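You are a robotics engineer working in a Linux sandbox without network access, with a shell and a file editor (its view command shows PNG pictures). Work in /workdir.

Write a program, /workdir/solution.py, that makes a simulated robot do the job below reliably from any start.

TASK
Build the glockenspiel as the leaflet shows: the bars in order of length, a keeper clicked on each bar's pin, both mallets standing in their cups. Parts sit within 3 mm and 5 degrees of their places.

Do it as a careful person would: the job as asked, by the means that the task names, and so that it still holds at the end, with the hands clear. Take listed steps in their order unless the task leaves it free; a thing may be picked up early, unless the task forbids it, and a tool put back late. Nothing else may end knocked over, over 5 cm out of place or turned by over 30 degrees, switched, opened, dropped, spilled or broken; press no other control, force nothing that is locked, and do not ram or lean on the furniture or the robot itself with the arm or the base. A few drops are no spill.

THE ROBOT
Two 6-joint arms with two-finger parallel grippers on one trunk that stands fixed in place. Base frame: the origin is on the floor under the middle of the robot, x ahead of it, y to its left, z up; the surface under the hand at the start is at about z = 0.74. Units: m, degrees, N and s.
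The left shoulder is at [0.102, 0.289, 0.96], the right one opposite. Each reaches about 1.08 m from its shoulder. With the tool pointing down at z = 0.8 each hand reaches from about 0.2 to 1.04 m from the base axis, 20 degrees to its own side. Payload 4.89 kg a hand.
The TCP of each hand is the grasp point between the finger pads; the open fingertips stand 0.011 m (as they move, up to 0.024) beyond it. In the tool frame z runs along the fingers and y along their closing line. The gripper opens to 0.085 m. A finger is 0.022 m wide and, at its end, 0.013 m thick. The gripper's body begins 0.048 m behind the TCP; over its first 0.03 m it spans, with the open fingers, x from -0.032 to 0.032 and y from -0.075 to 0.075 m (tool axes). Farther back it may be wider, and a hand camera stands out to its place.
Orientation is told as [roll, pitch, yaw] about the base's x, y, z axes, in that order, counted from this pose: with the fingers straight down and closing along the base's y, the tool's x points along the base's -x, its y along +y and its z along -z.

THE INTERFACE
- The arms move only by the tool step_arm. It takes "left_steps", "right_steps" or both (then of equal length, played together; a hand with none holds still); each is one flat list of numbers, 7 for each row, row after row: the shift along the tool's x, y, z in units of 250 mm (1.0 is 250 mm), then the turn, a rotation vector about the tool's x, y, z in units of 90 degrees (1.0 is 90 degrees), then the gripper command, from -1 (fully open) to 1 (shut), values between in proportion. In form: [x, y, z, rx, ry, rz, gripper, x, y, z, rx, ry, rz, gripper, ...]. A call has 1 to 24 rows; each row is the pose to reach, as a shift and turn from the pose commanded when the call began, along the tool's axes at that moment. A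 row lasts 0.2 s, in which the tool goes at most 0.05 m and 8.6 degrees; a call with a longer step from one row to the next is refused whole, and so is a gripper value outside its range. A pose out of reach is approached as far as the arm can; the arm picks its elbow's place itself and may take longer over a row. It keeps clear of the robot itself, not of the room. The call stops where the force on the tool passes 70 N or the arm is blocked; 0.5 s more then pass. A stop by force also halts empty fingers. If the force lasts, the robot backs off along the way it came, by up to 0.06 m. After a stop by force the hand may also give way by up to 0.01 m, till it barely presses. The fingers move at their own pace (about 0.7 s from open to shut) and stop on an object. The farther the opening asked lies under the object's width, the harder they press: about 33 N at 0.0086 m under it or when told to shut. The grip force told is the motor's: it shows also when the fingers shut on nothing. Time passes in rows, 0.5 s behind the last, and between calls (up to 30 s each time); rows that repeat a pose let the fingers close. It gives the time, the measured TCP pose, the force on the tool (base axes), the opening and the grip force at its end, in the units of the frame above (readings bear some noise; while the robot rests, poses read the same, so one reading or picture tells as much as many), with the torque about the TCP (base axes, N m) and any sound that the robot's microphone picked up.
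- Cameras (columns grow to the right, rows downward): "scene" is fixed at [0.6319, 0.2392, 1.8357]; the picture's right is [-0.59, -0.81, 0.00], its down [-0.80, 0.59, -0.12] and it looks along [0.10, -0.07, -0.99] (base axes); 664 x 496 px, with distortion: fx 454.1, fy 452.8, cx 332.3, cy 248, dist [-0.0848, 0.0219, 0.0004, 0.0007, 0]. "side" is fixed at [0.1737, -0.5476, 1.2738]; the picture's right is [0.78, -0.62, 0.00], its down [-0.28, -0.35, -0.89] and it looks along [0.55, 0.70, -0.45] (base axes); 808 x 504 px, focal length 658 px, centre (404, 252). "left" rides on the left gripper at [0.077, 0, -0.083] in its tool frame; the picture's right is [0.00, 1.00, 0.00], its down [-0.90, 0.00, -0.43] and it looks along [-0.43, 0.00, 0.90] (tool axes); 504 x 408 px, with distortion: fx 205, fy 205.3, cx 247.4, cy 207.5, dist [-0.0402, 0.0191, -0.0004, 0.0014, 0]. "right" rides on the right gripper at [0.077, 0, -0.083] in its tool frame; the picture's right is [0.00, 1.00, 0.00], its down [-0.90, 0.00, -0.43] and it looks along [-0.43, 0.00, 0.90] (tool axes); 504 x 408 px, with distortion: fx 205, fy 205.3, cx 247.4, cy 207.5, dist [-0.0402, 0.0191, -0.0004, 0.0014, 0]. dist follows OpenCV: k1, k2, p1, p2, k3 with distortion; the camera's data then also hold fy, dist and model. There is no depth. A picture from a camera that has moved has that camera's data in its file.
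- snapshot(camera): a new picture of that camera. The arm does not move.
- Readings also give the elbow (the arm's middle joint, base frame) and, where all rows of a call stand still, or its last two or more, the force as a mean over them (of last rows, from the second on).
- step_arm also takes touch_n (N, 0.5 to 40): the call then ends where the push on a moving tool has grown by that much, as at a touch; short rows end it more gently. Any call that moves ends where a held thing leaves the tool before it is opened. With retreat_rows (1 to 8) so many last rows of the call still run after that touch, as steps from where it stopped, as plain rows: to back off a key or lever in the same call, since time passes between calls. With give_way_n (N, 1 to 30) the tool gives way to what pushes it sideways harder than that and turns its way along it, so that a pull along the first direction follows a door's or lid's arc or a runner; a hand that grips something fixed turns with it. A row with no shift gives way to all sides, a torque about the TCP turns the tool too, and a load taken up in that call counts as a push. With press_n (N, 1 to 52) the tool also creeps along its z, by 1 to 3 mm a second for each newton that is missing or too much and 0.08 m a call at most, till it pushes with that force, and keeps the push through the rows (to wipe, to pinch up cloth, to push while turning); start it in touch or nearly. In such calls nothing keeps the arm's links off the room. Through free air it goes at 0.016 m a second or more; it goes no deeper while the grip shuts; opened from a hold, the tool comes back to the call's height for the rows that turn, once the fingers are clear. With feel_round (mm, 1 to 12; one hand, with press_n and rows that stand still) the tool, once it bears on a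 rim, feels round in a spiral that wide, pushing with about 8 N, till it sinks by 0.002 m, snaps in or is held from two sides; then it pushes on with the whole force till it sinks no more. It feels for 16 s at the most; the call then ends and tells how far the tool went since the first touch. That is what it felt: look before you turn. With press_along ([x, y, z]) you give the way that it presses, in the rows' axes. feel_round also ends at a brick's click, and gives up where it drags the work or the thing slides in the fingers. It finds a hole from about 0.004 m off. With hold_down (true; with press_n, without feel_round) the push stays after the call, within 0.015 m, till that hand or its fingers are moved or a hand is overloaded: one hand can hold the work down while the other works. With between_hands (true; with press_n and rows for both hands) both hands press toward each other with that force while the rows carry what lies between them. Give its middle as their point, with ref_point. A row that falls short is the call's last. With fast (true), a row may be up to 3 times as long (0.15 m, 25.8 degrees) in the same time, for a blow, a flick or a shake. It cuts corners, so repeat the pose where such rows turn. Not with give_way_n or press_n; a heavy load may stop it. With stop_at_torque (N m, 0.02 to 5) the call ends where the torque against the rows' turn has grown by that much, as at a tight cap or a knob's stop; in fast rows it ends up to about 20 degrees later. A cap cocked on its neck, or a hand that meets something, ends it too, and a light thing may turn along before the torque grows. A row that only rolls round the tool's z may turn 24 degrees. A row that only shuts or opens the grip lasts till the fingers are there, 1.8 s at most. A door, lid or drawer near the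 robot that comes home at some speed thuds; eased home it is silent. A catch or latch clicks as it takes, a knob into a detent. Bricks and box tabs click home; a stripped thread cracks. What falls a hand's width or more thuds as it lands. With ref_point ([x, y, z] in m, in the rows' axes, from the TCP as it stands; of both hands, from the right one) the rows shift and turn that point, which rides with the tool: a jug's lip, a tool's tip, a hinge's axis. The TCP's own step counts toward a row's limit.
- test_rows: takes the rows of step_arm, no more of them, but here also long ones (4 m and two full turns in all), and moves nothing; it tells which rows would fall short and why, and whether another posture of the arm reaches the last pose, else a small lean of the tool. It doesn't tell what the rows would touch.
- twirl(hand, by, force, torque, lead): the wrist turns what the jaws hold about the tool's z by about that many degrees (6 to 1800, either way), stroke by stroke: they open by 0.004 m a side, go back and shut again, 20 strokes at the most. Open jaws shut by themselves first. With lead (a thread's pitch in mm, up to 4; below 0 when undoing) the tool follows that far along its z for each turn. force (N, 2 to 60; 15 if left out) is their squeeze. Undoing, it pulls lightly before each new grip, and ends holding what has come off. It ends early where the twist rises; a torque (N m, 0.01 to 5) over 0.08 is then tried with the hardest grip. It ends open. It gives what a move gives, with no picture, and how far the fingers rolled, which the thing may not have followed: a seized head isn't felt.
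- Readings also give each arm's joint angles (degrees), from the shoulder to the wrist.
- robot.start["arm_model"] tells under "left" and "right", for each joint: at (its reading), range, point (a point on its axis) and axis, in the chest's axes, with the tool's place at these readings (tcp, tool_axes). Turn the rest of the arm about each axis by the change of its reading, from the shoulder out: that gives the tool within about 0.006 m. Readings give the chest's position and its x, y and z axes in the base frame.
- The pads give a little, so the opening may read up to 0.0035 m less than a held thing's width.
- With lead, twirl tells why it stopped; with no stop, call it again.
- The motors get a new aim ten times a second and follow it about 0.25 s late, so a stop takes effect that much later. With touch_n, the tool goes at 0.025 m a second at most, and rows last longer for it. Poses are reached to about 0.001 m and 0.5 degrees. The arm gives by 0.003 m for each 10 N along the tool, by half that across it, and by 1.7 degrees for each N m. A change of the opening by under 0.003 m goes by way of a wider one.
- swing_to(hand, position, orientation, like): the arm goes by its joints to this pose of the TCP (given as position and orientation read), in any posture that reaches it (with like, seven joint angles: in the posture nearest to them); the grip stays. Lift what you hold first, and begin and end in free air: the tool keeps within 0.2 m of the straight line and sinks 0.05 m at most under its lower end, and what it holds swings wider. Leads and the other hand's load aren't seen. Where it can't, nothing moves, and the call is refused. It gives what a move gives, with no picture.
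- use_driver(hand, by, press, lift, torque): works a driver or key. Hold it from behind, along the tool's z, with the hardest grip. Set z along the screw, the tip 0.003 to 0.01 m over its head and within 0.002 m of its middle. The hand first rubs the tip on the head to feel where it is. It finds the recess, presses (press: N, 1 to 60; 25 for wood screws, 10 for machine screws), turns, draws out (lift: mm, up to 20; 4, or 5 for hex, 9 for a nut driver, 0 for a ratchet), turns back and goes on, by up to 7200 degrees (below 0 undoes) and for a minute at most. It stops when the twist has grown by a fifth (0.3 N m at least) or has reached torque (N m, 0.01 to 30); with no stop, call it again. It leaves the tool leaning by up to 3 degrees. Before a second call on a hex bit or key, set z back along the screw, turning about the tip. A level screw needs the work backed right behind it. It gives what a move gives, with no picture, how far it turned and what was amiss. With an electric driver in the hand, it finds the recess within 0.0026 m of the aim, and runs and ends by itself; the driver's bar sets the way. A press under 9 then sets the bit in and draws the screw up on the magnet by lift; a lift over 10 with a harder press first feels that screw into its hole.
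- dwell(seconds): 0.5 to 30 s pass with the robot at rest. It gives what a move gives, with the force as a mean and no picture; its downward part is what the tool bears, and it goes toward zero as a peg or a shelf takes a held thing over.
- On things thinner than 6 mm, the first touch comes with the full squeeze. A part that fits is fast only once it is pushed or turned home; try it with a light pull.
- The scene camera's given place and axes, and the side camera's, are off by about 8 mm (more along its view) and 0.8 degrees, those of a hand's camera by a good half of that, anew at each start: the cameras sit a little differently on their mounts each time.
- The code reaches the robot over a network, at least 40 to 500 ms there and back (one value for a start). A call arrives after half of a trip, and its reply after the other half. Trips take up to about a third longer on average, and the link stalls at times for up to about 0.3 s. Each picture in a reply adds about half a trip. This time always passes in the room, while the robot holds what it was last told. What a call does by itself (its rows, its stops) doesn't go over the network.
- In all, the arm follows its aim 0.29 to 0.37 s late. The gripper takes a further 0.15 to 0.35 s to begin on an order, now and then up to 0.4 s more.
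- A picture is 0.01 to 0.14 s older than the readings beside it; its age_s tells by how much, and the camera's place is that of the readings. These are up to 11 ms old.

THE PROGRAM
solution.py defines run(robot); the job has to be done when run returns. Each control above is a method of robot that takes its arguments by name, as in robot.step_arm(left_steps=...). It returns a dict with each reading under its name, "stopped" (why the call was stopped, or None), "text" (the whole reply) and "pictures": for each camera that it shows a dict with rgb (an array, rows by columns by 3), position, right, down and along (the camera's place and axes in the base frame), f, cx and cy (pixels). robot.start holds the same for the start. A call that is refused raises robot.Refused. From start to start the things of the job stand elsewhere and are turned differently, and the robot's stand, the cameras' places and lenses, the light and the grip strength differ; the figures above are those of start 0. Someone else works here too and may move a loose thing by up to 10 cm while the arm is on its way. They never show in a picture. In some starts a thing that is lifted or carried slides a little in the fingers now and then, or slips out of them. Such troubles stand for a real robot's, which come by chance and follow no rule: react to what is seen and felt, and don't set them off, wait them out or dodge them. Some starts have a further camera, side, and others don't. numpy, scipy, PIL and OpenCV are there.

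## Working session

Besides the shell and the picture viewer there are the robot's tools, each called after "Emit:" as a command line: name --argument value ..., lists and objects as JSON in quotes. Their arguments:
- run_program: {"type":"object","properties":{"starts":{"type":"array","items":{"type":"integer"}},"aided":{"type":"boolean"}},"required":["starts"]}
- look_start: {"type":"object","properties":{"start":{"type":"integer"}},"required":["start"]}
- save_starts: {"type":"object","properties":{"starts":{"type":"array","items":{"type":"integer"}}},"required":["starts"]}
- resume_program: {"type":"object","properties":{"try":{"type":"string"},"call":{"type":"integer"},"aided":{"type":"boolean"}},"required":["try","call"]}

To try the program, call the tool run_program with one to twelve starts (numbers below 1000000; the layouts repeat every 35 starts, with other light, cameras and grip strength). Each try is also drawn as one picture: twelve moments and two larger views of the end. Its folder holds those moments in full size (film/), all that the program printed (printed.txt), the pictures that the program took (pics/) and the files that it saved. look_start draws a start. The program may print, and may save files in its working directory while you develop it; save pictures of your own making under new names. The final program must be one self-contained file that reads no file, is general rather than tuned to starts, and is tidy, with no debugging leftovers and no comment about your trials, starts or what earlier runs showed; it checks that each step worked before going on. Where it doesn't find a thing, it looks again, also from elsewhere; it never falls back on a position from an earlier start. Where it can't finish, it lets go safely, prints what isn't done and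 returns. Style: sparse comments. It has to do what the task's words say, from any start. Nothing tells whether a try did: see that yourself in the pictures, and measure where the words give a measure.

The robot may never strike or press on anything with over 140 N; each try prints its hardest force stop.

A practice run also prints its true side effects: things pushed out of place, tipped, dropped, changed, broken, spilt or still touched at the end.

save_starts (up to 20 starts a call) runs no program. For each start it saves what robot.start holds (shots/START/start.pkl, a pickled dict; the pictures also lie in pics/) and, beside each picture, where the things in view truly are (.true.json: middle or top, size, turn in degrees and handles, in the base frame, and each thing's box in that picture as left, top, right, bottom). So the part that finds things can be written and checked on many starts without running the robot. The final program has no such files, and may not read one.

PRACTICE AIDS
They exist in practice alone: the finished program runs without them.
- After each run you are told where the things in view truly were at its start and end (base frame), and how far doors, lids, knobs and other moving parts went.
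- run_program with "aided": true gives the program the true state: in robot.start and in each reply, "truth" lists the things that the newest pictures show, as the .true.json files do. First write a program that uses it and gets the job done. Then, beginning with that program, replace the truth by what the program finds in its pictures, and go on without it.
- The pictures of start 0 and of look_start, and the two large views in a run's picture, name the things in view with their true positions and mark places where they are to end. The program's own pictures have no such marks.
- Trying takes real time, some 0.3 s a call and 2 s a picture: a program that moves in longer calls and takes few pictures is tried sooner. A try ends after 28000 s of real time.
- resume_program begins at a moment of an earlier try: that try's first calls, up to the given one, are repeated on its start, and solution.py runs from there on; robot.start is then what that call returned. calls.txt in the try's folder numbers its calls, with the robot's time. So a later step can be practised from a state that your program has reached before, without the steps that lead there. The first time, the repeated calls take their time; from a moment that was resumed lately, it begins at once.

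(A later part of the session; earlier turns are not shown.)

View /workdir/my/a.png

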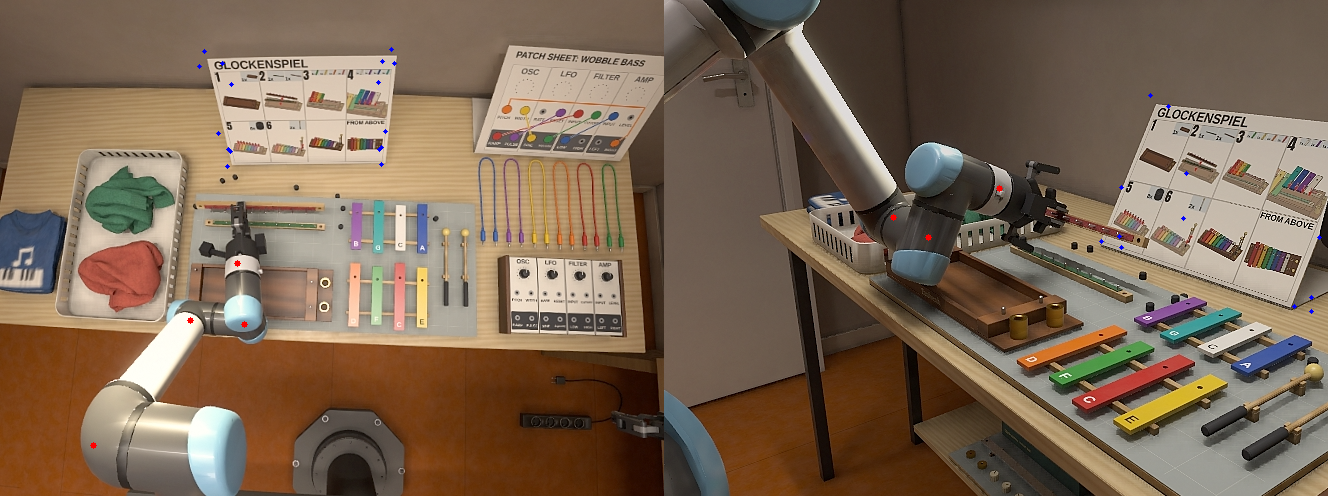

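```bash
cd /workdir && wc -l src/*.py && cat src/a_base.py src/b_arm.py
```

```text
   119 src/a_base.py
   128 src/b_arm.py
   104 src/c_view.py
   267 src/d_fit.py
    86 src/d_search.py
   186 src/e_parts.py
   302 src/f_find.py
   154 src/g_hand.py
   224 src/h_plan.py
   541 src/i_job.py
  2111 total
"""Builds the glockenspiel: two rails, eight bars, eight keepers, two mallets."""
import collections
import itertools

import cv2
import numpy as np
from scipy.optimize import least_squares
from scipy.spatial.transform import Rotation

MM = 0.001
AHEAD, LEFT, UP = np.eye(3)
DOWNWARD = np.diag([-1.0, 1.0, -1.0])


class Trouble(Exception):
    """A step did not work."""


# ---------------------------------------------------------------- geometry

def unit(v):
    v = np.asarray(v, float)
    return v / np.maximum(np.linalg.norm(v, axis=-1, keepdims=True), 1e-12)


def dist(a, b=0.0):
    return float(np.linalg.norm(np.subtract(a, b)))


def rot(vector):
    return cv2.Rodrigues(np.array(vector, float))[0]


def rotvec(R):
    return Rotation.from_matrix(R).as_rotvec()


def about(axis, degrees):
    return rot(unit(axis) * np.radians(degrees))


def between(a, b):
    """Rotation vector of the shortest turn from direction a to direction b."""
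    a, b = unit(a), unit(b)
    c = np.cross(a, b)
    if dist(c) < 1e-9 and a @ b < 0:
        return np.pi * unit(np.cross(a, [0.6, 0.8, 0.0]))
    return unit(c) * np.arctan2(dist(c), a @ b)


def angle(a, b):
    return float(np.degrees(np.arccos(np.clip(unit(a) @ unit(b), -1, 1))))


def wrap(degrees, period=360.0):
    return (degrees + period / 2) % period - period / 2


def bearing(v):
    return float(np.degrees(np.arctan2(v[1], v[0])))


class Pose:
    def __init__(self, p=(0, 0, 0), R=np.eye(3)):
        self.p, self.R = np.array(p, float), np.array(R, float)

    def __matmul__(self, other):
        return Pose(self.R @ other.p + self.p, self.R @ other.R)

    def __call__(self, points):
        return np.asarray(points, float) @ self.R.T + self.p

    def inv(self):
        return Pose(-self.R.T @ self.p, self.R.T)

    def shifted(self, by):
        return Pose(self.p + by, self.R)

    def raised(self, by):
        return self.shifted(UP * by)

    def at_height(self, z):
        return self.raised(z - self.p[2])

    def nudged(self, x):
        """Shifted by x[:3] and turned by x[3:] in its own axes."""
        return self @ Pose(x[:3], rot(x[3:6]))

    def turn_to(self, other):
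        return float(np.degrees(dist(rotvec(self.R.T @ other.R))))

    @property
    def yaw(self):
        return bearing(self.R[:, 0])

    @property
    def tilt(self):
        return angle(self.R[:, 2], UP)


def flat(x, y, z, yaw=0.0):
    return Pose([x, y, z], about(UP, yaw))


def tool_axes(yaw=0.0, pitch=0.0):
    """Fingers down, turned by yaw; a positive pitch lifts the camera, a negative one lowers it."""
    return about(UP, yaw) @ about(LEFT, pitch) @ DOWNWARD


def withdrawn(tool, by, axial=False):
    """The tool moved upward in the plane of its pads, or (axial) twice as far back along its fingers."""
    closing = tool.R[:, 1]
    return tool.shifted(by * (-2 * tool.R[:, 2] if axial else unit(UP - closing[2] * closing)))


def same(a, b, shift=0.5 * MM, turn=0.5):
    return dist(a.p, b.p) < shift and a.turn_to(b) < turn


# ---------------------------------------------------------------- arms

class Kinematics:
    JOINTS = [0, 1, 3, 4, 5, 6]

    def __init__(self, model, chest):
        pick = lambda key: np.array(model[key], float)[self.JOINTS]
        self.zero, self.limits = pick("at"), pick("range")
        self.points, self.axes = chest(pick("point")), unit(pick("axis")) @ chest.R.T
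        axes = np.array(model["tool_axes"], float).T
        self.tool = chest @ Pose(model["tcp"], Rotation.from_matrix(axes).as_matrix())

    def forward(self, q):
        T, points, axes = Pose(), [], []
        for turn, point, axis in zip(np.radians(q - self.zero), self.points, self.axes):
            points.append(T(point))
            axes.append(T.R @ axis)
            R = rot(axis * turn)
            T = T @ Pose(point - R @ point, R)
        return T @ self.tool, np.array(points), np.array(axes)

    def solve(self, goal, elbow=9.0):
        """Joint angles for a pose with the elbow up, or None."""
        q = self.zero.copy()
        out = goal.p - 0.24 * goal.R[:, 2] - self.points[0]
        if dist(out) > 0.94:
            return None
        swing = wrap(bearing(out) - bearing(self.tool.p - self.points[0]))
        q[0] += swing * self.axes[0, 2]
        for step in range(40):
            T, points, axes = self.forward(q)
            if step == 0:
                spin = rotvec(T.R.T @ rot(between(goal.R[:, 2], T.R[:, 2])) @ goal.R)[2]
                q[5] += np.degrees(spin) * np.sign(axes[5] @ T.R[:, 2])
                continue
            error = np.r_[goal.p - T.p, 0.3 * rotvec(goal.R @ T.R.T)]
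            if dist(error) < 3e-4:
                q[5] = wrap(q[5])
                inside = (q > self.limits[:, 0] + 4).all() and (q < self.limits[:, 1] - 4).all()
                return q if inside and q[2] > elbow and 20 < q[4] < 160 else None
            J = np.vstack([np.cross(axes, T.p - points).T, 0.3 * axes.T])
            change = np.degrees(J.T @ np.linalg.solve(J @ J.T + 2e-5 * np.eye(6), error))
            q += change * min(1.0, 25.0 / np.abs(change).max())
            q[2] = max(q[2], 3.0)
        return None


class Arm:
    FULL = 0.085

    def __init__(self, robot, name):
        self.robot, self.name = robot, name
        start = robot.start
        chest = Pose(start["chest position"], np.array(start["chest axes"], float).T)
        self.kin = Kinematics(start["arm_model"][name], chest)
        self.side = 1 if name == "left" else -1
        self.bias = np.zeros(3)
        self.note(start)
        self.aim = self.pose
        self.opening = self.FULL if self.width > 0.08 else self.width

    def note(self, reply):
        read = lambda key: reply[f"{self.name}_{key}"]
        R = Rotation.from_euler("xyz", read("orientation"), degrees=True).as_matrix() @ DOWNWARD
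        self.pose = Pose(read("position") + self.bias, R)
        self.force = np.array(read("force"), float)
        self.width, self.squeeze = read("gripper_width"), read("finger_force")
        self.joints = np.array(read("joint angles"), float)[Kinematics.JOINTS]
        self.stopped, self.text = reply["stopped"], reply["text"]

    def reaches(self, pose, elbow=9.0):
        return self.kin.solve(pose, elbow) is not None

    def _heading(self, pose, q):
        """Lean and yaw of the tool, the yaw unwrapped as the wrist has to turn."""
        lean = between(-UP, pose.R[:, 2])
        yaw = bearing((rot(lean).T @ pose.R @ DOWNWARD)[:, 0])
        wrist = self.side * (q[5] - q[0])
        return np.r_[lean, np.radians(wrist + wrap(yaw - wrist))]

    def path(self, stops, speed=0.2, turning=38.0, ease=True):
        """The rows from the commanded pose through the stops, slowing down at the end."""
        rows, here = [], self.aim
        heading = self._heading(here, self.joints)
        for stop in stops:
            q = self.kin.solve(stop, 4)
            if q is None:
                raise Trouble(f"the {self.name} hand does not reach {stop.p.round(3)}")
            goal = self._heading(stop, q)
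            turn = np.degrees(dist(goal[:3], heading[:3]) + abs(goal[3] - heading[3]))
            n = int(np.ceil(5 * max(dist(stop.p, here.p) / speed, turn / turning, 0.01)))
            shares = list(np.arange(1, n + 1) / n)
            if ease and stop is stops[-1] and (dist(stop.p, here.p) / n > 8 * MM or turn / n > 2):
                shares[-1:] = [1 - 0.35 / n, 1 - 0.08 / n, 1.0]
            for s in shares:
                h = heading + s * (goal - heading)
                rows.append(Pose(here.p + s * (stop.p - here.p), rot(h[:3]) @ rot(UP * h[3]) @ DOWNWARD))
            here, heading = stop, goal
        return rows

    def play(self, rows, **options):
        """Runs the rows; False if the call ended early."""
        grip = float(np.clip(1 - 2 * self.opening / self.FULL, -1, 1))
        while rows:
            part, rows, steps = rows[:24], rows[24:], []
            for row in part:
                change = self.aim.inv() @ row
                steps += [*(change.p / 0.25), *(rotvec(change.R) / (np.pi / 2)), grip]
            self.note(self.robot.step_arm(**{f"{self.name}_steps": [float(s) for s in steps]}, **options))
            self.aim = part[-1]
            if self.stopped or "out of reach" in self.text or "press_n" in options:
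                self.aim = self.pose
                return False
        # The commanded pose is not told; in free air the readings scatter about it.
        off = self.aim.inv() @ self.pose
        if dist(self.force) < 3:
            share = 1.0 if dist(off.p) > 5 * MM else 0.25
            self.aim = self.aim.nudged(share * np.r_[off.p, rotvec(off.R)])
        return True

    def move(self, *stops, speed=0.2, turning=38.0, **options):
        return self.play(self.path(stops, speed, turning), **options)

    def grip(self, opening):
        self.opening = opening
        self.play([self.aim])
```

```bash
cd /workdir && cat src/g_hand.py src/h_plan.py
```

```text
# ---------------------------------------------------------------- a hand with its camera

class Hand(Arm):
    """An arm that keeps clear of what the room holds, and knows what it carries."""

    def __init__(self, robot, name, room):
        self.load, self.hold, self.held_width, self.plan = None, None, 0.0, None
        super().__init__(robot, name)
        self.room, self.other = room, None
        self.mount, self.grey = Pose(), (150, 150, 150)
        self.home = Pose([0.43, 0.5 * self.side, 1.03], tool_axes())

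    def look(self):
        picture = self.robot.snapshot(camera=self.name)["pictures"][self.name]
        return View(picture, self.mount, self.grey, self.pose, finger_boxes(self.width))

    def calibrate(self, views, landmarks):
        """Finds how the camera sits, and how far the told tool position is from the camera's world."""
        good = calibrate(views, landmarks)
        self.mount = views[0].mount
        A = np.vstack([np.c_[np.eye(3), view.tool.R] for view in views] + [0.3 * np.eye(3, 6)[2:]])
        b = np.concatenate([view.given.p - view.tool.p for view in views] + [[0]])
        shift = np.linalg.lstsq(A, b, rcond=None)[0][:3]
        self.bias, self.pose, self.aim = self.bias + shift, self.pose.shifted(shift), self.aim.shifted(shift)
        for view in views:
            view.tool = view.tool.shifted(shift)
            view.adjust(self.mount, self.grey)
        return good

    def body(self):
        load = self.load.boxes(self.hold) if self.load else []
        return Solids(hand_boxes(min(self.width, self.opening) if not load else self.width, self.opening) + load)

    def route(self, goal):
        """Stops on a clear way to a pose. A load stays low, so that a fall does little harm."""
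        body, things, step = self.body(), self.room.solids(), 8 * MM
        floor, margin = (MAT_Z + 0.016, 0.011) if self.load else (MAT_Z + 0.066, 0.02)
        for end in (self.aim, goal):
            margin = np.clip(0.9 * max(body.gap(end.raised(h), things) for h in (0, 0.03, 0.06)), 3 * MM, margin)
        best = (np.inf, None)
        for back in (0, 0.07, 0.16):
            vias = [end.shifted(-back * AHEAD) for end in (self.aim, goal) if back]
            if best[0] < max(self.aim.p[2], goal.p[2], 0.85) + 0.05 or not all(self.reaches(via, 4) for via in vias):
                continue
            rows = [self.aim, *self.path([*vias, goal], 0.075, 20, ease=False)]
            own = np.array([row.p[2] for row in rows])
            z = np.ceil((own + floor - [body.lowest(row) for row in rows]) / step) * step
            for i, row in enumerate(rows):
                while body.gap(row.at_height(z[i]), things) < margin:
                    z[i] += step
            i = np.arange(len(z))
            z = (z - 3 * step * np.maximum(np.abs(i[:, None] - i) - 1, 0)).max(1)
            z = np.maximum(z, own * (not self.load or i % i[-1] == 0))
            z = np.minimum(np.maximum.accumulate(z), np.maximum.accumulate(z[::-1])[::-1])
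            rows = [row.at_height(height) for row, height in zip(rows, z)]
            bends = np.abs(np.diff([row.p for row in rows], 2, axis=0)).max(1, initial=0) > 0.7 * MM
            stops = [*itertools.compress(rows, [z[0] > own[0], *bends, z[-1] > own[-1]]), goal]
            cost = z.max() + 0.3 * back
            if (cost < best[0] and all(body.gap(row, things) > 0.8 * margin for row in rows[1:-1])
                    and all(self.reaches(stop, 4) for stop in stops)):
                best = (cost, stops)
        if not best[1]:
            raise Trouble(f"there is no clear way for the {self.name} hand")
        return best[1]

    def travel(self, goal):
        self.other.park()
        near = dist(goal.p[:2], self.aim.p[:2]) < 5 * MM and goal.turn_to(self.aim) < 4
        if not self.move(*([goal] if near else self.route(goal)), speed=0.13 if self.load else 0.22):
            raise Trouble(f"the {self.name} hand was stopped on its way")

    def park(self):
        if dist(self.aim.p, self.home.p) > 0.02:
            self.move(*self.route(self.home), speed=0.22)

    def viewpoint(self, target, distance, yaw, pitch, used):
        """A pose near the one asked for, with as free a sight of the target as can be had, unlike those used."""
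        body, things, options = self.body(), self.room.solids(), []
        outward = np.cross(unit((target - self.kin.points[0]) * [1, 1, 0]), UP)
        walls = [box for box in self.room.near(target, distance) if box.distance(target) > 4 * MM]
        points = target + np.vstack([barrel((0, 8))[::5, [1, 2, 0]], -3 * UP]) * MM
        points = points[[all(box.distance(point) > 0 for box in walls) for point in points]]
        ways = itertools.product((0, 20, -20, 45, -45, 80, -80), (0, 12, 24, 36), (0, 20, -20), (1, 1.25, 1.6))
        for turn, lean, raised, farther in ways:
            R = about(outward, lean) @ tool_axes(yaw + turn, pitch + raised)
            sight = R @ unit([-0.3, 0, 0.95])
            if sight[2] < -0.6:
                alike = sum(max(0.0, 25 - angle(sight, pose.R @ [-0.3, 0, 0.95])) for pose in used)
                cost = abs(turn) + 1.5 * lean + abs(raised) + 90 * farther + 3 * alike
                options.append((cost, target - sight * distance * farther, R))
        eyes = np.repeat([eye for _, eye, _ in options], len(points), axis=0)
        hidden = np.zeros(len(eyes), bool)
        for box in walls:
            hidden |= box.hides(eyes, np.tile(points, (len(options), 1)))
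        costs = [cost for cost, _, _ in options] + 35 * hidden.reshape(len(options), -1).sum(1)
        for _, eye, R in (options[i] for i in np.argsort(costs)):
            pose = Pose(eye - R @ [0.077, 0, -0.083], R)
            if (body.gap(pose, things) > 0.012 and body.lowest(pose) > MAT_Z + 0.016
                    and self.reaches(pose) and self.reaches(pose.at_height(max(0.86, pose.p[2])))):
                return pose
        return None

    def watch(self, target, distance, *angles):
        """Pictures of a place, from each (yaw, pitch) that can be had."""
        poses, views = [], []
        for yaw, pitch in angles:
            poses += filter(None, [self.viewpoint(np.array(target), distance, yaw, pitch, poses)])
        while poses:
            poses.sort(key=self.aim.turn_to)
            self.travel(poses.pop(0))
            views.append(self.look())
        return views

    def steady(self, goal, within=0.7 * MM):
        """Goes to a pose close by, and again if the tool comes to rest beside it."""
        for _ in range(3):
            if not self.move(goal, speed=0.025, touch_n=5) or dist(self.pose.p[:2], goal.p[:2]) < within:
                break
            self.aim = self.aim.shifted(0.3 * (self.pose.p - self.aim.p))

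    def lower(self, goal, force=5.0, speed=0.012):
        """Goes down till it is there or touches; gives the height that is left."""
        self.move(goal, speed=speed, touch_n=force)
        return self.pose.p[2] - goal.p[2]

    def feel(self, force, radius):
        """Feels for a hole straight below and pushes in."""
        self.play([self.aim] * 2, press_n=force, feel_round=radius, press_along=list(map(float, -self.aim.R[2])))

    def take(self, part, grip):
        """Shuts the fingers, which centre the part between them."""
        self.grip(0.0)
        if abs(self.width - grip.width) > grip.tolerance:
            self.release(grip.opening, grip.axial)
            raise Trouble(f"the fingers missed the {part.name}")
        off = self.pose.inv() @ part.pose @ grip.tool
        self.hold = Pose(off.p * [1, 0, 1], rot(rotvec(off.R) * [0, 1, 0])) @ grip.tool.inv()
        self.load, self.held_width, part.pose = part, self.width, None

    def note(self, reply):
        super().note(reply)
        if self.load and ("left the tool" in (self.stopped or "") or self.width < self.held_width - 5 * MM):
            part, self.load = self.load, None
            part.pose, part.astray, self.aim = self.pose @ self.hold, True, self.pose
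            self.opening = self.held_width + 6 * MM
            raise Trouble(f"the {part.name} slipped out")

    def release(self, opening, axial=False):
        if self.load:
            self.load.pose, self.load = self.pose @ self.hold, None
        self.grip(opening)
        self.move(withdrawn(self.aim, 0.025, axial), speed=0.08)


# ---------------------------------------------------------------- choosing grips

class Grip:
    """The tool's pose in a part's frame, with a point of the part `depth` behind the fingertips."""

    def __init__(self, cost, point, R, width, opening, depth, slide=0.0, tolerance=3.2, rolls=((0, 0),), axial=False):
        self.cost, self.width, self.opening, self.tolerance = cost, width * MM, opening * MM, tolerance * MM
        self.tool = Pose(np.array(point) * MM - R @ [slide * MM, 0, fingertip(self.width) - depth * MM], R)
        self.rolls = rolls  # cost and roll of each way to lay the part down again
        self.axial = axial  # the hand comes along its fingers, not from above

    def corners(self):
        return self.tool([[x * 11 * MM, 0, fingertip(self.width)] for x in (1, -1)])


def depth_for(R, reach, slide=0.0):
    """The depth at which the lowest corner of the fingertips is `reach` under the point."""
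    return (reach - 11 * abs(R[2, 0]) - slide * R[2, 0]) / -R[2, 2]


def rail_grips():
    for yaw, pitch, along, opening in itertools.product((0, 180), (10, 0, -15, 25), (45, 20, 0, -25, 70), (26, 21)):
        R = tool_axes(yaw, pitch)
        cost = abs(pitch - 10) / 3 + abs(along - 45) / 4 + (26 - opening)
        yield Grip(cost, [along * np.sign(R[0, 0]), 0, 8], R, 16, opening, depth_for(R, 5.8))


def bar_grips():
    ways = itertools.product((0, 180), (0, -12, -22, 12), (0, -15, 15, -30, 30), (36, 31), (7.3, 4.8))
    for yaw, pitch, along, opening, reach in ways:
        R = tool_axes(yaw, pitch)
        cost = yaw / 40 + abs(pitch) / 3 + abs(along) / 4 + (36 - opening) + (7.3 - reach)
        yield Grip(cost, [along, 0, 0], R, 26, opening, depth_for(R, reach))


def mallet_grips(axial=False):
    for pitch, along, opening, reach in itertools.product((45, 52, 38, 60), (45, 50), (26, 19), (12.5, 4.8)):
        R = tool_axes(0, pitch)
        cost = abs(pitch - 47) / 3 + (along - 45) + (26 - opening) + (12.5 - reach)
        yield Grip(cost, [along + (12.5 - reach) / 2, 0, 0], R, 12, opening, depth_for(R, reach), axial=axial)


def loose_grips(part):
    """Grips for a stick that lies anyhow, good enough to lay it on the mat."""
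    bar, rail = part.name.endswith("bar"), part.name.endswith("rail")
    for face in (0, 90, 180, -90):
        lean = wrap(-part.roll() - face)
        width, height = part.section[::-1] if face % 180 else part.section
        if abs(lean) > 58:
            continue
        for skew in {0, round(np.clip(lean, -12, 12) / 4) * 4, round(np.clip(lean, -24, 24) / 4) * 4}:
            c, s, held = np.cos(np.radians(skew)), abs(np.sin(np.radians(skew))), min(height, 12)
            side = about(AHEAD, face + skew)
            point = part.middle / MM + about(AHEAD, face) @ UP * (height - held) / 2
            tip = np.sign(face) * 25 if bar and face % 180 else 0
            rolls = [(35 * (face == 180) + 35 * (rail and face != 0), tip - face - skew)]
            ways = itertools.product((0, 180), (0, 15, -15, 30), (0, 16.5, -16.5, 33, -33), (10, 5), (1.3, 2.8))
            for yaw, pitch, along, spare, short in ways:
                R = tool_axes(yaw, pitch)
                tilt = angle(part.pose.R @ side @ R[:, 2], -UP)
                cost = tilt / 3 + abs(skew) / 3 + abs(along) / 5 + (10 - spare) + 4 * (face % 180 > 0) + 12 * (short > 2)
                yield Grip(cost, point + along * AHEAD, side @ R, width, width * c + held * s + spare,
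                           depth_for(R, (held * c + width * s) / 2 - short), tolerance=3.2 + skew ** 2 / 150, rolls=rolls)


def pin_grips(rail):
    """Grips by a pin, to set a rail up that lies on its side."""
    side = np.sign(rail.roll())
    for x, pitch in itertools.product(PINS[rail.colour][3:-3], (12, 0)):
        R = about(AHEAD, -90 * side) @ tool_axes(90 * side, -pitch)
        rolls = [(abs(end - 55) / 4, side * (90 - pitch - end)) for end in (55, 61, 48)]
        yield Grip(abs(x) / 4 + (12 - pitch) / 4, [x, 0, 25.5], R, 4, 12, depth_for(tool_axes(0, pitch), 5.5), rolls=rolls)


def flip_grips(bar):
    """Slanting grips for a bar that lies on its face."""
    for yaw, pitch, spare in itertools.product((0, 180), (45, 38, 52, -32), (10, 5)):
        R = tool_axes(yaw, pitch)
        along = np.sign(R[0, 2]) * (45 - bar.length / MM / 2)
        yield Grip(abs(abs(pitch) - 45) / 4 + (10 - spare), [along, 0, -6], about(AHEAD, 180) @ R, 26, 26 + spare,
                   depth_for(R, 4.8), rolls=None)


def flip_way(bar, grip):
    """The bar's far end stands on the mat, just past upright, and the bar pivots down between the pads."""
    pinch = max(grip.corners(), key=lambda corner: corner[2]) * [1, 0, 0] + bar.middle
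    lever = bar.length / 2 - np.sign(grip.tool.R[0, 2]) * pinch[0]
    pitch, way = np.degrees(np.arcsin(-grip.tool.R[2, 0])), []
    for k in np.linspace(1, 0, 7):
        R = about(LEFT, 15 + k * (90 - abs(pitch))) @ tool_axes(180 * (pitch > 0))
        point = about(LEFT, -75 * k) @ AHEAD * lever - AHEAD * (bar.length / 2 + 0.02 * k)
        pose = Pose(point - R @ grip.tool.inv()(pinch), R)
        way.append(pose.raised(max(0.0, 3 * MM - Solids(hand_boxes(grip.width)).lowest(pose))))
    return way


def stick_ways(part, grip):
    """Ways to lay a stick on the mat, as costs and tool poses."""
    if grip.rolls is None:
        yield 0, flip_way(part, grip)
    for cost, roll in grip.rolls or ():
        pose = Pose(R=about(AHEAD, roll)) @ Pose(-part.middle)
        tool = pose.raised(-Solids(part.bulk).lowest(pose)) @ grip.tool
        fall = max(0.0, 1.25 * MM - Solids(hand_boxes(grip.width + 0.012)[1::4]).lowest(tool))
        if fall < 8 * MM:
            yield cost + fall / MM, [tool.raised(fall)]


def keeper_grips(keeper):
    upright = keeper.tilt % 180 == 0
    ways = itertools.product(range(0, 360, 15), (0, 10, -10, 20, -20, 30, -30, 45, -40), (0, 4, -4, 7, -7), (24, 19))
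    for yaw, pitch, slide, opening in ways:
        R = tool_axes(yaw, pitch)
        depth = depth_for(R, keeper.height / MM - 2.2, slide)
        askew = 0 if upright else abs(wrap(yaw, 90))
        if depth > (-0.5 if upright else 0.8) and (opening > 19 or not askew):
            cost = abs(pitch) / 6 + abs(slide) / 1.5 + 2 * max(0, 2.5 - depth) + askew ** 2 / 60 + (24 - opening)
            cost += abs(wrap(keeper.pose.yaw + yaw)) / 90
            for axial in (False, True)[:1 + (abs(pitch) >= 20)]:
                yield Grip(cost + 8 * axial, [0, 0, 0], R, 13, opening, depth, slide, axial=axial)


def keeper_ways(keeper, grip):
    """Ways to set a keeper down, the cheaper the fewer moves it takes from there."""
    for pitch in (0, 20, -20, 35, -38, 45, 54, 61):
        turn = tool_axes(0, pitch) @ grip.tool.R.T
        tilt, under = angle(turn @ keeper.axis, UP), -(keeper.points @ turn[2]).min()
        fall = max(0.5 * MM, 1.6 * MM - (grip.corners() @ turn[2]).min() - under)
        moves = max(0, tilt - 12) / 50 if tilt < 30 else 1.3 if 60 < tilt < 122 else 2.4
        if fall < 6 * MM:
            yield 25 * moves + 1.5 * fall / MM + abs(pitch) / 20, [Pose(UP * (under + fall), turn) @ grip.tool]


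class Plan:
    def __init__(self, hand, grip, site, way, spread):
        self.hand, self.grip, self.site, self.way, self.opening = hand, grip, site, way, grip.width + spread


class Planner:
    """Finds the cheapest hand, grip and goal that keep the hand clear and within reach."""

    def __init__(self, room, hands):
        self.room, self.hands = room, hands
        self.failed = []  # tool poses at which a grip went wrong

    def penalty(self, hand, body, pose, things, axial=False):
        if body.gap(pose, self.room.ground()) < 0.9 * MM:
            return np.inf
        gap = np.inf
        for height in (0, 0.012, 0.03, 0.06):
            gap = min(gap, body.gap(withdrawn(pose, min(height, 0.03), axial).raised(max(0.0, height - 0.03)), things))
            if gap < 0.2 * MM:
                return np.inf
        q = hand.kin.solve(pose, 14)
        if q is None or not hand.reaches(pose.at_height(max(0.86, pose.p[2] + 0.04))):
            return np.inf
        failures = sum(same(pose.nudged([0, 0, 0, 0, 0, turn]), other, 0.012, 28) for other in self.failed for turn in (0, np.pi))
        return 1.5 * max(0.0, 4 - gap / MM) ** 2 + max(0.0, 30 - q[2]) / 4 + 15 * failures

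    def plan(self, part, grips, sites, ways=None, spread=6 * MM, limit=200.0, ignore=None):
        """Sites come with their costs; `ways` gives the costs and tool poses there for a grip."""
        things = self.room.solids(part, ignore)
        holders = [hand for hand in self.hands if hand.load is part]
        busy = max(self.hands, key=lambda hand: dist(hand.aim.p, hand.home.p))
        sites, best, known = sorted(sites, key=lambda s: s[0]), (limit, None), {}

        def penalty(hand, pose, width, opening, axial=False):
            key = (hand.name, opening, axial, *pose.p.round(4), *pose.R.round(2).ravel())
            if key not in known:
                known[key] = self.penalty(hand, Solids(hand_boxes(width, opening)), pose, things, axial)
            return known[key]

        for grip in sorted(grips, key=lambda grip: grip.cost) if sites else ():
            for hand in holders or self.hands:
                cost = grip.cost + 4 * (hand is not busy)
                if not holders and cost + sites[0][0] < best[0]:
                    cost += penalty(hand, part.pose @ grip.tool, grip.width, grip.opening, grip.axial)
                if cost + sites[0][0] >= best[0]:
                    continue
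                for (effort, way), (extra, site) in itertools.product(ways(part, grip) if ways else [(0, [grip.tool])], sites):
                    total = cost + effort + extra
                    for pose in way:
                        if total < best[0]:
                            total += penalty(hand, site @ pose, grip.width, grip.width + spread) / len(way)
                    if total < best[0]:
                        best = (total, Plan(hand, grip, site, [site @ pose for pose in way], spread))
        self.cost = best[0]
        return best[1]

    def free_sites(self, part, near):
        """Clear places on the mat, close to a point and to where both hands reach."""
        room, half = self.room, getattr(part, "length", 0.0) / 2
        spots = grid(np.arange(-144, 145, 18), np.arange(-330, 331, 30), 0) * MM
        yaws = np.array([0, 45, -45, 90, -90, 135, -135, 180])
        ways = np.c_[np.cos(np.radians(yaws)), np.sin(np.radians(yaws)), 0 * yaws]
        lines = spots[:, None, None] + ways[:, None] * np.linspace(-half, half, 11 if half else 1)[:, None]
        points = room.mat.pose(lines)
        clear = np.min([box.distance(points) for box in room.boxes(part, room.mat)], axis=(0, 3))
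        clear = np.minimum(clear, ([0.19, 0.39] - np.abs(lines[..., :2])).min((2, 3)))
        spots = room.mat.pose(spots)
        far = 25 * np.linalg.norm(spots[:, :2] - [0.8, 0.12], axis=1) + 8 * np.linalg.norm(spots[:, :2] - near[:2], axis=1)
        cost, chosen = far[:, None] + 150 * np.maximum(0.055 - clear, 0) + np.abs(yaws) / 60, []
        for i, k in zip(*np.unravel_index(np.argsort(cost, axis=None), cost.shape)):
            if clear[i, k] > 0.019 and sum(k == m for _, m in chosen) < 4 and all(
                    k != m or dist(spots[i], spots[j]) > 0.05 for j, m in chosen):
                chosen.append((i, k))
        return [(cost[i, k], flat(*spots[i], yaws[k] + room.mat.pose.yaw)) for i, k in chosen]

    def shove(self, part):
        """A hand and the two ends of a push, with shut fingers, that moves a stick along its length."""
        things, body, load = self.room.solids(part), Solids(hand_boxes(0.0)), Solids(part.boxes())
        middle, best = part.pose(part.middle), (np.inf, None)
        for hand, sign, yaw, length in itertools.product(self.hands, (1, -1), (0, 180), (0.11, 0.075, 0.04)):
            way = sign * unit(part.pose.R[:, 0] * [1, 1, 0])
            end = middle - sign * part.pose.R[:, 0] * part.length / 2
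            start = Pose(end - 0.018 * way + UP * (fingertip(0.0) - 1.3 * MM), tool_axes(bearing(way) + yaw))
            stop = start.shifted(way * (length + 7 * MM))
            gaps = [load.gap(Pose(way * length * k), things) for k in (0, 0.25, 0.5, 0.75, 1)]
            if min(gaps) > min(gaps[0], 0) - MM and self.room.mat.boxes()[0].covers(middle + way * length, -0.02):
                cost = sum(self.penalty(hand, body, pose, things) for pose in (start, stop)) - 400 * length
                best = min(best, (cost, (hand, start, stop)), key=lambda b: b[0])
        return best[1]
```

```bash
cd /workdir && cat src/i_job.py | head -300
```

```text
# ---------------------------------------------------------------- the job

def note(*words):
    pass


class Job:
    SWEEP = [(0.68, 0.06, 0, 15), (0.92, 0.08, -10, 5), (0.92, 0.36, 0, 5), (0.68, 0.36, 0, 15)]

    def __init__(self, robot):
        self.room = Room()
        self.hands = [Hand(robot, "right", self.room), Hand(robot, "left", self.room)]
        self.hands[0].other, self.hands[1].other = self.hands[::-1]
        self.planner = Planner(self.room, self.hands)
        self.pinned, self.searches = [None] * 8, itertools.count()

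    # ------------------------------------------------------------ looking

    def sweep(self, hand, variant=0):
        """Pictures of the hand's half of the table; each variant looks from other sides."""
        views = []
        for x, y, yaw, pitch in self.SWEEP:
            views += hand.watch([x, 0.06 + hand.side * (y + 0.04), TABLE_Z], 0.31,
                                (hand.side * (yaw + (0, 70, -70, 130)[variant]), pitch))
        return views

    def calibrate(self, hand, wide):
        bars = [(bar, bar.pose) for bar in self.room.bars if bar.pose]
        for bar in [] if bars else self.room.bars:
            options = [o for view in wide for o in bar.pattern.search([view], TABLE, bar.height)[:1]]
            score, pose = max(options, key=lambda o: o[0])
            bars += [(bar, pose)] * int(score > 0.6)
        if len(bars) < 3:
            raise Trouble("the bars are not to be seen")
        middle = np.median([pose.p for _, pose in bars], axis=0)
        bars = sorted(bars, key=lambda b: dist(b[1].p, middle))
        views = list(wide)
        for angles in ([(-90, 10), (-25, -15), (35, 20), (95, 0)], [(-60, -10), (0, 25), (65, -10)]):
            views += hand.watch(middle, 0.21, *angles)
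            if hand.calibrate(views, [b for b in bars if dist(b[1].p, middle) < 0.2]):
                return views
        raise Trouble(f"the {hand.name} camera could not be calibrated")

    def survey(self):
        room, wide, views, region = self.room, [], [], TABLE
        for hand in self.hands:
            own = self.sweep(hand)
            hand.grey = mat_grey(own)
            for view in own:
                view.adjust(hand.mount, hand.grey)
            views += self.calibrate(hand, own)
            note("calibrated", hand.name, calibrate.info[:3], hand.bias / MM)
            wide += own
            for bar in room.bars:
                if not bar.pose and room.locate(bar, wide, region):
                    middle = np.median([other.pose.p for other in room.bars if other.pose], axis=0)
                    region = Box([-290, -290, 0], [290, 290, 0], Pose(middle))
        if not room.locate(room.frame, wide):
            self.find(room.frame)
        if not room.locate_furniture(wide):
            raise Trouble("the mat is not to be seen")
        for part in room.bars + room.rails + room.mallets:
            if not part.pose or not room.mat.boxes()[0].covers(part.pose.p):
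                room.locate(part, wide, room.mat.boxes()[0])
        room.note_racks()
        room.spot_keepers(views)
        for part in room.bars + room.rails + room.mallets:
            if not part.pose:
                self.find(part)
        note("survey", [(t.name, round(getattr(t, "value", 0), 2)) for t in room.things() if getattr(t, "value", 2) < 1.4], len(room.keepers))

    def watch(self, target, distance, *angles):
        """Pictures of a place, by the hand that is better placed for it."""
        def awkward(hand):
            far = dist(target[:2], hand.kin.points[0, :2] + [0, 0.13 * hand.side])
            return (far > 0.8) * far + 0.05 * (dist(hand.aim.p, hand.home.p) < 0.02) - bool(hand.load)
        for hand in sorted(self.hands, key=awkward):
            views = hand.watch(target, distance, *angles)
            if views:
                return views
        raise Trouble("no camera gets to see the place")

    def look_round(self, point, distance):
        return self.watch(self.room.surface(point), distance, (-75, -8), (0, 32), (75, -8))

    def find(self, part):
        """Looks for a part round its last place, then on the whole table."""
        room, loose = self.room, isinstance(part, Stick)
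        last = part.pose and part.pose(part.middle)
        for search in range(last is None, 3):
            part.pose = None
            if search:
                views, region = [view for hand in self.hands for view in self.sweep(hand, search - 1)], TABLE
            else:
                views, region = self.look_round(last, 0.21 if loose else 0.3), Box([-210] * 3, [210] * 3, Pose(last))
            if not room.locate(part, views, region, loose):
                continue
            if loose and (search or dist(part.pose(part.middle)[:2], last[:2]) > 0.05):
                views = self.watch(part.pose(part.middle), 0.2, (-75, -8), (0, 32), (75, -8))
            if room.settle(part, views) if loose else room.refit(part, self.look_round(part.pose.p, 0.25)):
                part.astray = False
                note("found", part.name, search, part.pose, part.fit.share, getattr(part, "marks", ""))
                return
        part.pose = None
        raise Trouble(f"the {part.name} is not to be seen")

    def check_frame(self, views, hiding=()):
        """Keeps the frame and what sits on it up to date; False if it has moved."""
        room, whole = self.room, Shape()
        group = [part for part in [*room.bars, room.frame, *room.rails] if part.fitted or part is room.frame]
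        places = {part: room.frame.pose.inv() @ part.pose for part in room.things() if part.fitted or part in group}
        for part in group:
            whole.include(part.shape, places[part])
        before = room.frame.pose
        fit = Fit(whole, before, views, freedom(1.5, 1.5, 1.0, rz=0.4), hiding=room.hiding(room.frame, *group) + list(hiding))
        pose = fit.pose
        note("frame", fit.share, fit.count, fit.change[:3] / MM)
        try:
            if fit.share < 0.53 and fit.count > 20:
                pose = before
                for part in set(places) - {group[0]}:
                    part.pose = None
                self.find(group[0])
                pose = group[0].pose @ places[group[0]].inv()
        finally:
            for part, place in places.items():
                part.pose = flat(*pose.p[:2], np.clip(pose.p[2], MAT_Z - 1.5 * MM, MAT_Z + 1.5 * MM), pose.yaw) @ place
        for rail in room.rails:
            if rail.fitted:
                room.refit(rail, views, freedom(0.5, 0.7, rz=0.2), hiding, finely=True)
        return same(before, room.frame.pose, 2 * MM, 1.0)

    # ------------------------------------------------------------ moving parts

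    def seize(self, part, plan):
        """Shuts a hand on a part, after a last look at it."""
        hand, grip, planned = plan.hand, plan.grip, part.pose
        hand.opening, hand.plan = grip.opening, plan
        hand.travel(withdrawn(planned @ grip.tool, 0.03, grip.axial))
        part.astray = True
        if not self.room.refit(part, [hand.look()], freedom(3, 3) if isinstance(part, Keeper) else LYING):
            raise Trouble(f"the {part.name} is not where it was")
        note("pre", part.name, part.fit.share, planned.inv() @ part.pose)
        if not same(planned, part.pose, 3 * MM, 3):
            raise Trouble(f"the {part.name} has moved")
        pick = part.pose @ grip.tool
        self.planner.failed.append(pick)
        hand.move(withdrawn(pick, 0.015, grip.axial), speed=0.06)
        if hand.lower(pick, 5, 0.02) > 2.5 * MM:
            hand.move(withdrawn(pick, 0.03, grip.axial), speed=0.06)
            raise Trouble(f"the fingers met something at the {part.name}")
        hand.take(part, grip)
        self.planner.failed.pop()
        part.astray = False
        note("took", hand.width, grip.tool.inv() @ hand.hold.inv())

    def fetch(self, part, plan):
        hand, grip = plan.hand, plan.grip
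        self.seize(part, plan)
        pick = hand.aim
        if not hand.move(withdrawn(pick, 0.03 if grip.axial else 0.014, grip.axial), speed=0.025, touch_n=8):
            self.planner.failed.append(pick)
            hand.move(pick, speed=0.025, touch_n=8)
            hand.release(grip.opening, grip.axial)
            part.astray = True
            raise Trouble(f"the {part.name} is stuck")

    def hover(self, hand, seat, height):
        """Carries the load to a height over its seat, and sees how it lies in the fingers by then."""
        part = hand.load
        for _ in range(4):
            hand.travel((seat() @ hand.hold.inv()).raised(height))
            view, before = hand.look(), hand.hold
            if isinstance(part, Stick):
                held = hand.pose @ hand.hold
                fits = [Fit(part.shape, held, [view], spread, reaches, pivot=hand.pose) for spread, reaches in
                        ((freedom(1, 0.4, 0.3, 0.1, 0.2, 0.4), NARROW), (freedom(5, 0.5, 4, 0.2, 4, 0.5), (9, *WIDE)))]
                slid = fits[1].closeness > fits[0].closeness + 0.14 and not same(fits[0].pose, fits[1].pose, 2 * MM, 1.5)
                fit = fits[slid]
                note("held", slid, [(f.share, f.closeness, f.count, f.change[:3] / MM, np.degrees(f.change[3:])) for f in fits])
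                if fit.share > 0.45:
                    hand.hold = hand.pose.inv() @ fit.pose
            if self.check_frame([view], part.boxes(hand.pose @ hand.hold)) and same(before, hand.hold, 2.5 * MM, 2):
                return seat() @ hand.hold.inv()
        raise Trouble(f"the {part.name} does not come to rest over its place")

    def insert(self, hand, place, above, depth, radius=4):
        """Threads the load on from `above` its place down to `depth` over it."""
        hand.steady(place.raised(above))
        note("steady", (hand.pose.p - place.p) / MM)
        left = hand.lower(place.raised(depth - 1 * MM), 4)
        note("lowered", left, hand.force)
        if left > 3.5 * MM:
            left = hand.lower(place.raised(depth - 1 * MM), 8)
            note("lowered again", left, hand.force)
        if left > 3.5 * MM:
            hand.feel(9, radius)
            left = hand.pose.p[2] - place.p[2] - depth + MM
            note("felt", left, (hand.pose.p - place.p) / MM, hand.stopped)
        if left > 3.5 * MM:
            hand.move(hand.aim.at_height(place.p[2] + above + 3 * MM), speed=0.04)
            raise Trouble(f"the {hand.load.name} does not go on")

    def set_down(self, plan):
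        hand, (first, *rest), part = plan.hand, plan.way, plan.hand.load
        hand.travel(first.raised(0.013))
        hand.lower(first, 3, 0.02)
        note("set down", (hand.pose.p - first.p) / MM, hand.force)
        if rest:
            hand.move(*rest, speed=0.025, touch_n=15)
            note("pivoted", (hand.pose.p - rest[-1].p) / MM, hand.force, hand.width)
        hand.release(plan.opening)
        part.astray = True
        if isinstance(part, Stick):
            part.pose = plan.site.raised(0.005) @ Pose(-part.middle)

    def put_away(self, hand):
        """Lays what the hand holds on the mat."""
        part = hand.load
        ways = keeper_ways if isinstance(part, Keeper) else stick_ways
        plan = self.planner.plan(part, [hand.plan.grip], self.planner.free_sites(part, hand.pose.p), ways, 0.01)
        if plan:
            self.set_down(plan)
        else:
            hand.lower(hand.aim.at_height(TABLE_Z + 0.02), 3, 0.025)
            hand.release(hand.held_width + 0.01)
            part.astray = True

    def lay_out(self, part, clear_way=True):
        """Gets a stick out of a narrow place, or nearer to lying face up."""
        room, planner = self.room, self.planner
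        grips, roll = list(loose_grips(part)), abs(part.roll())
        if part in room.bars and roll > 160:
            grips += flip_grips(part)
        if part in room.rails and 60 < roll < 125:
            grips += pin_grips(part)
        middle = part.pose(part.middle)
        sites = planner.free_sites(part, middle)
        plan = planner.plan(part, grips, sites, stick_ways, 0.012)
        if plan:
            note("lay out", part.name, plan.hand.name, planner.cost, part.pose @ plan.grip.tool, plan.way[0], len(plan.way))
            self.fetch(part, plan)
            return self.set_down(plan)
        for other in room.bars + room.rails + room.mallets if clear_way else ():
            if (other is not part and other.pose and not other.fitted and other.boxes()[0].distance(middle) < 0.07
                    and planner.plan(part, grips, sites, stick_ways, 0.012, ignore=other)):
                self.lay_out(other, False)
                return self.find(other)
        shove = planner.shove(part)
        part.astray = True
        if not shove:
            raise Trouble(f"no hand gets at the {part.name}")
        hand, start, stop = shove
        note("shove", start, stop)
        hand.opening = 0.0
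        hand.travel(start.raised(0.02))
        if hand.lower(start, 4, 0.02) < 3 * MM:
            hand.move(stop, speed=0.025, touch_n=6)
            part.pose = part.pose.shifted(hand.pose.p - start.p)
        hand.move(hand.aim.shifted(4 * MM * unit(start.p - stop.p)), hand.aim.raised(0.03), speed=0.06)

    def grasp(self, part, grips, seats, spread):
        """Gets a stick into a hand that can bring it to one of the seats; None if it sits there already."""
        grips = list(grips)
        for hand in self.hands:
            if hand.load is part:
                return hand
        for _ in range(6):
            if part.astray or not part.pose:
                self.find(part)
            if part in self.room.rails:
                part.pose = min((part.pose, part.turned(part.pose, 180)), key=seats[0][1].turn_to)
            plan = part.pose.tilt < 32 and self.planner.plan(part, grips, seats, spread=spread, limit=60)
            if plan:
                note("plan", part.name, plan.hand.name, self.planner.cost, plan.grip.tool)
                self.fetch(part, plan)
                return plan.hand
            self.lay_out(part)
        raise Trouble(f"no hand gets the {part.name} to its place")

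    def confirm(self, part, seat, views):
        """Checks that a part sits in its place; if it does not seem to, it will be looked for."""
        part.pose = seat
        hiding = self.room.hiding(part, self.room.frame)
        fit = Fit(part.shape, seat, views, freedom(3, 3, 2, 1.5, 1.5, 3), hiding=hiding)
        note("confirm", part.name, fit.share, fit.count, fit.change[:3] / MM, np.degrees(fit.change[3:]))
        part.fitted = fit.share > 0.55 and same(seat, fit.pose.raised(-0.3 * fit.change[2]), 2.8 * MM, 3.5)
        part.astray = not part.fitted
        if part.fitted:
            self.room.refit(part, views, freedom(2, 2, rz=1), finely=True)

    def confirm_mallet(self, i, views):
        """Checks that a mallet stands upright in its cup; one that leans there keeps the pose in which it is seen."""
        room, seat = self.room, self.mallet_seat(i)
        mallet = room.mallets[i]
        starts = [seat] + [seat @ Pose(R=about(about(AHEAD, way) @ UP, 3)) for way in range(0, 360, 45)]
        hiding = room.near(seat.p, 0.25, mallet, room.mat, room.frame)
        fit = best_fit(mallet.shape, starts, views, freedom(1, 1, 1.5, 1, 1), hiding)
        lean = angle(fit.pose.R[:, 0], UP)
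        note("mallet", i, fit.share, lean, (fit.pose(mallet.middle) - seat(mallet.middle)) / MM)
```

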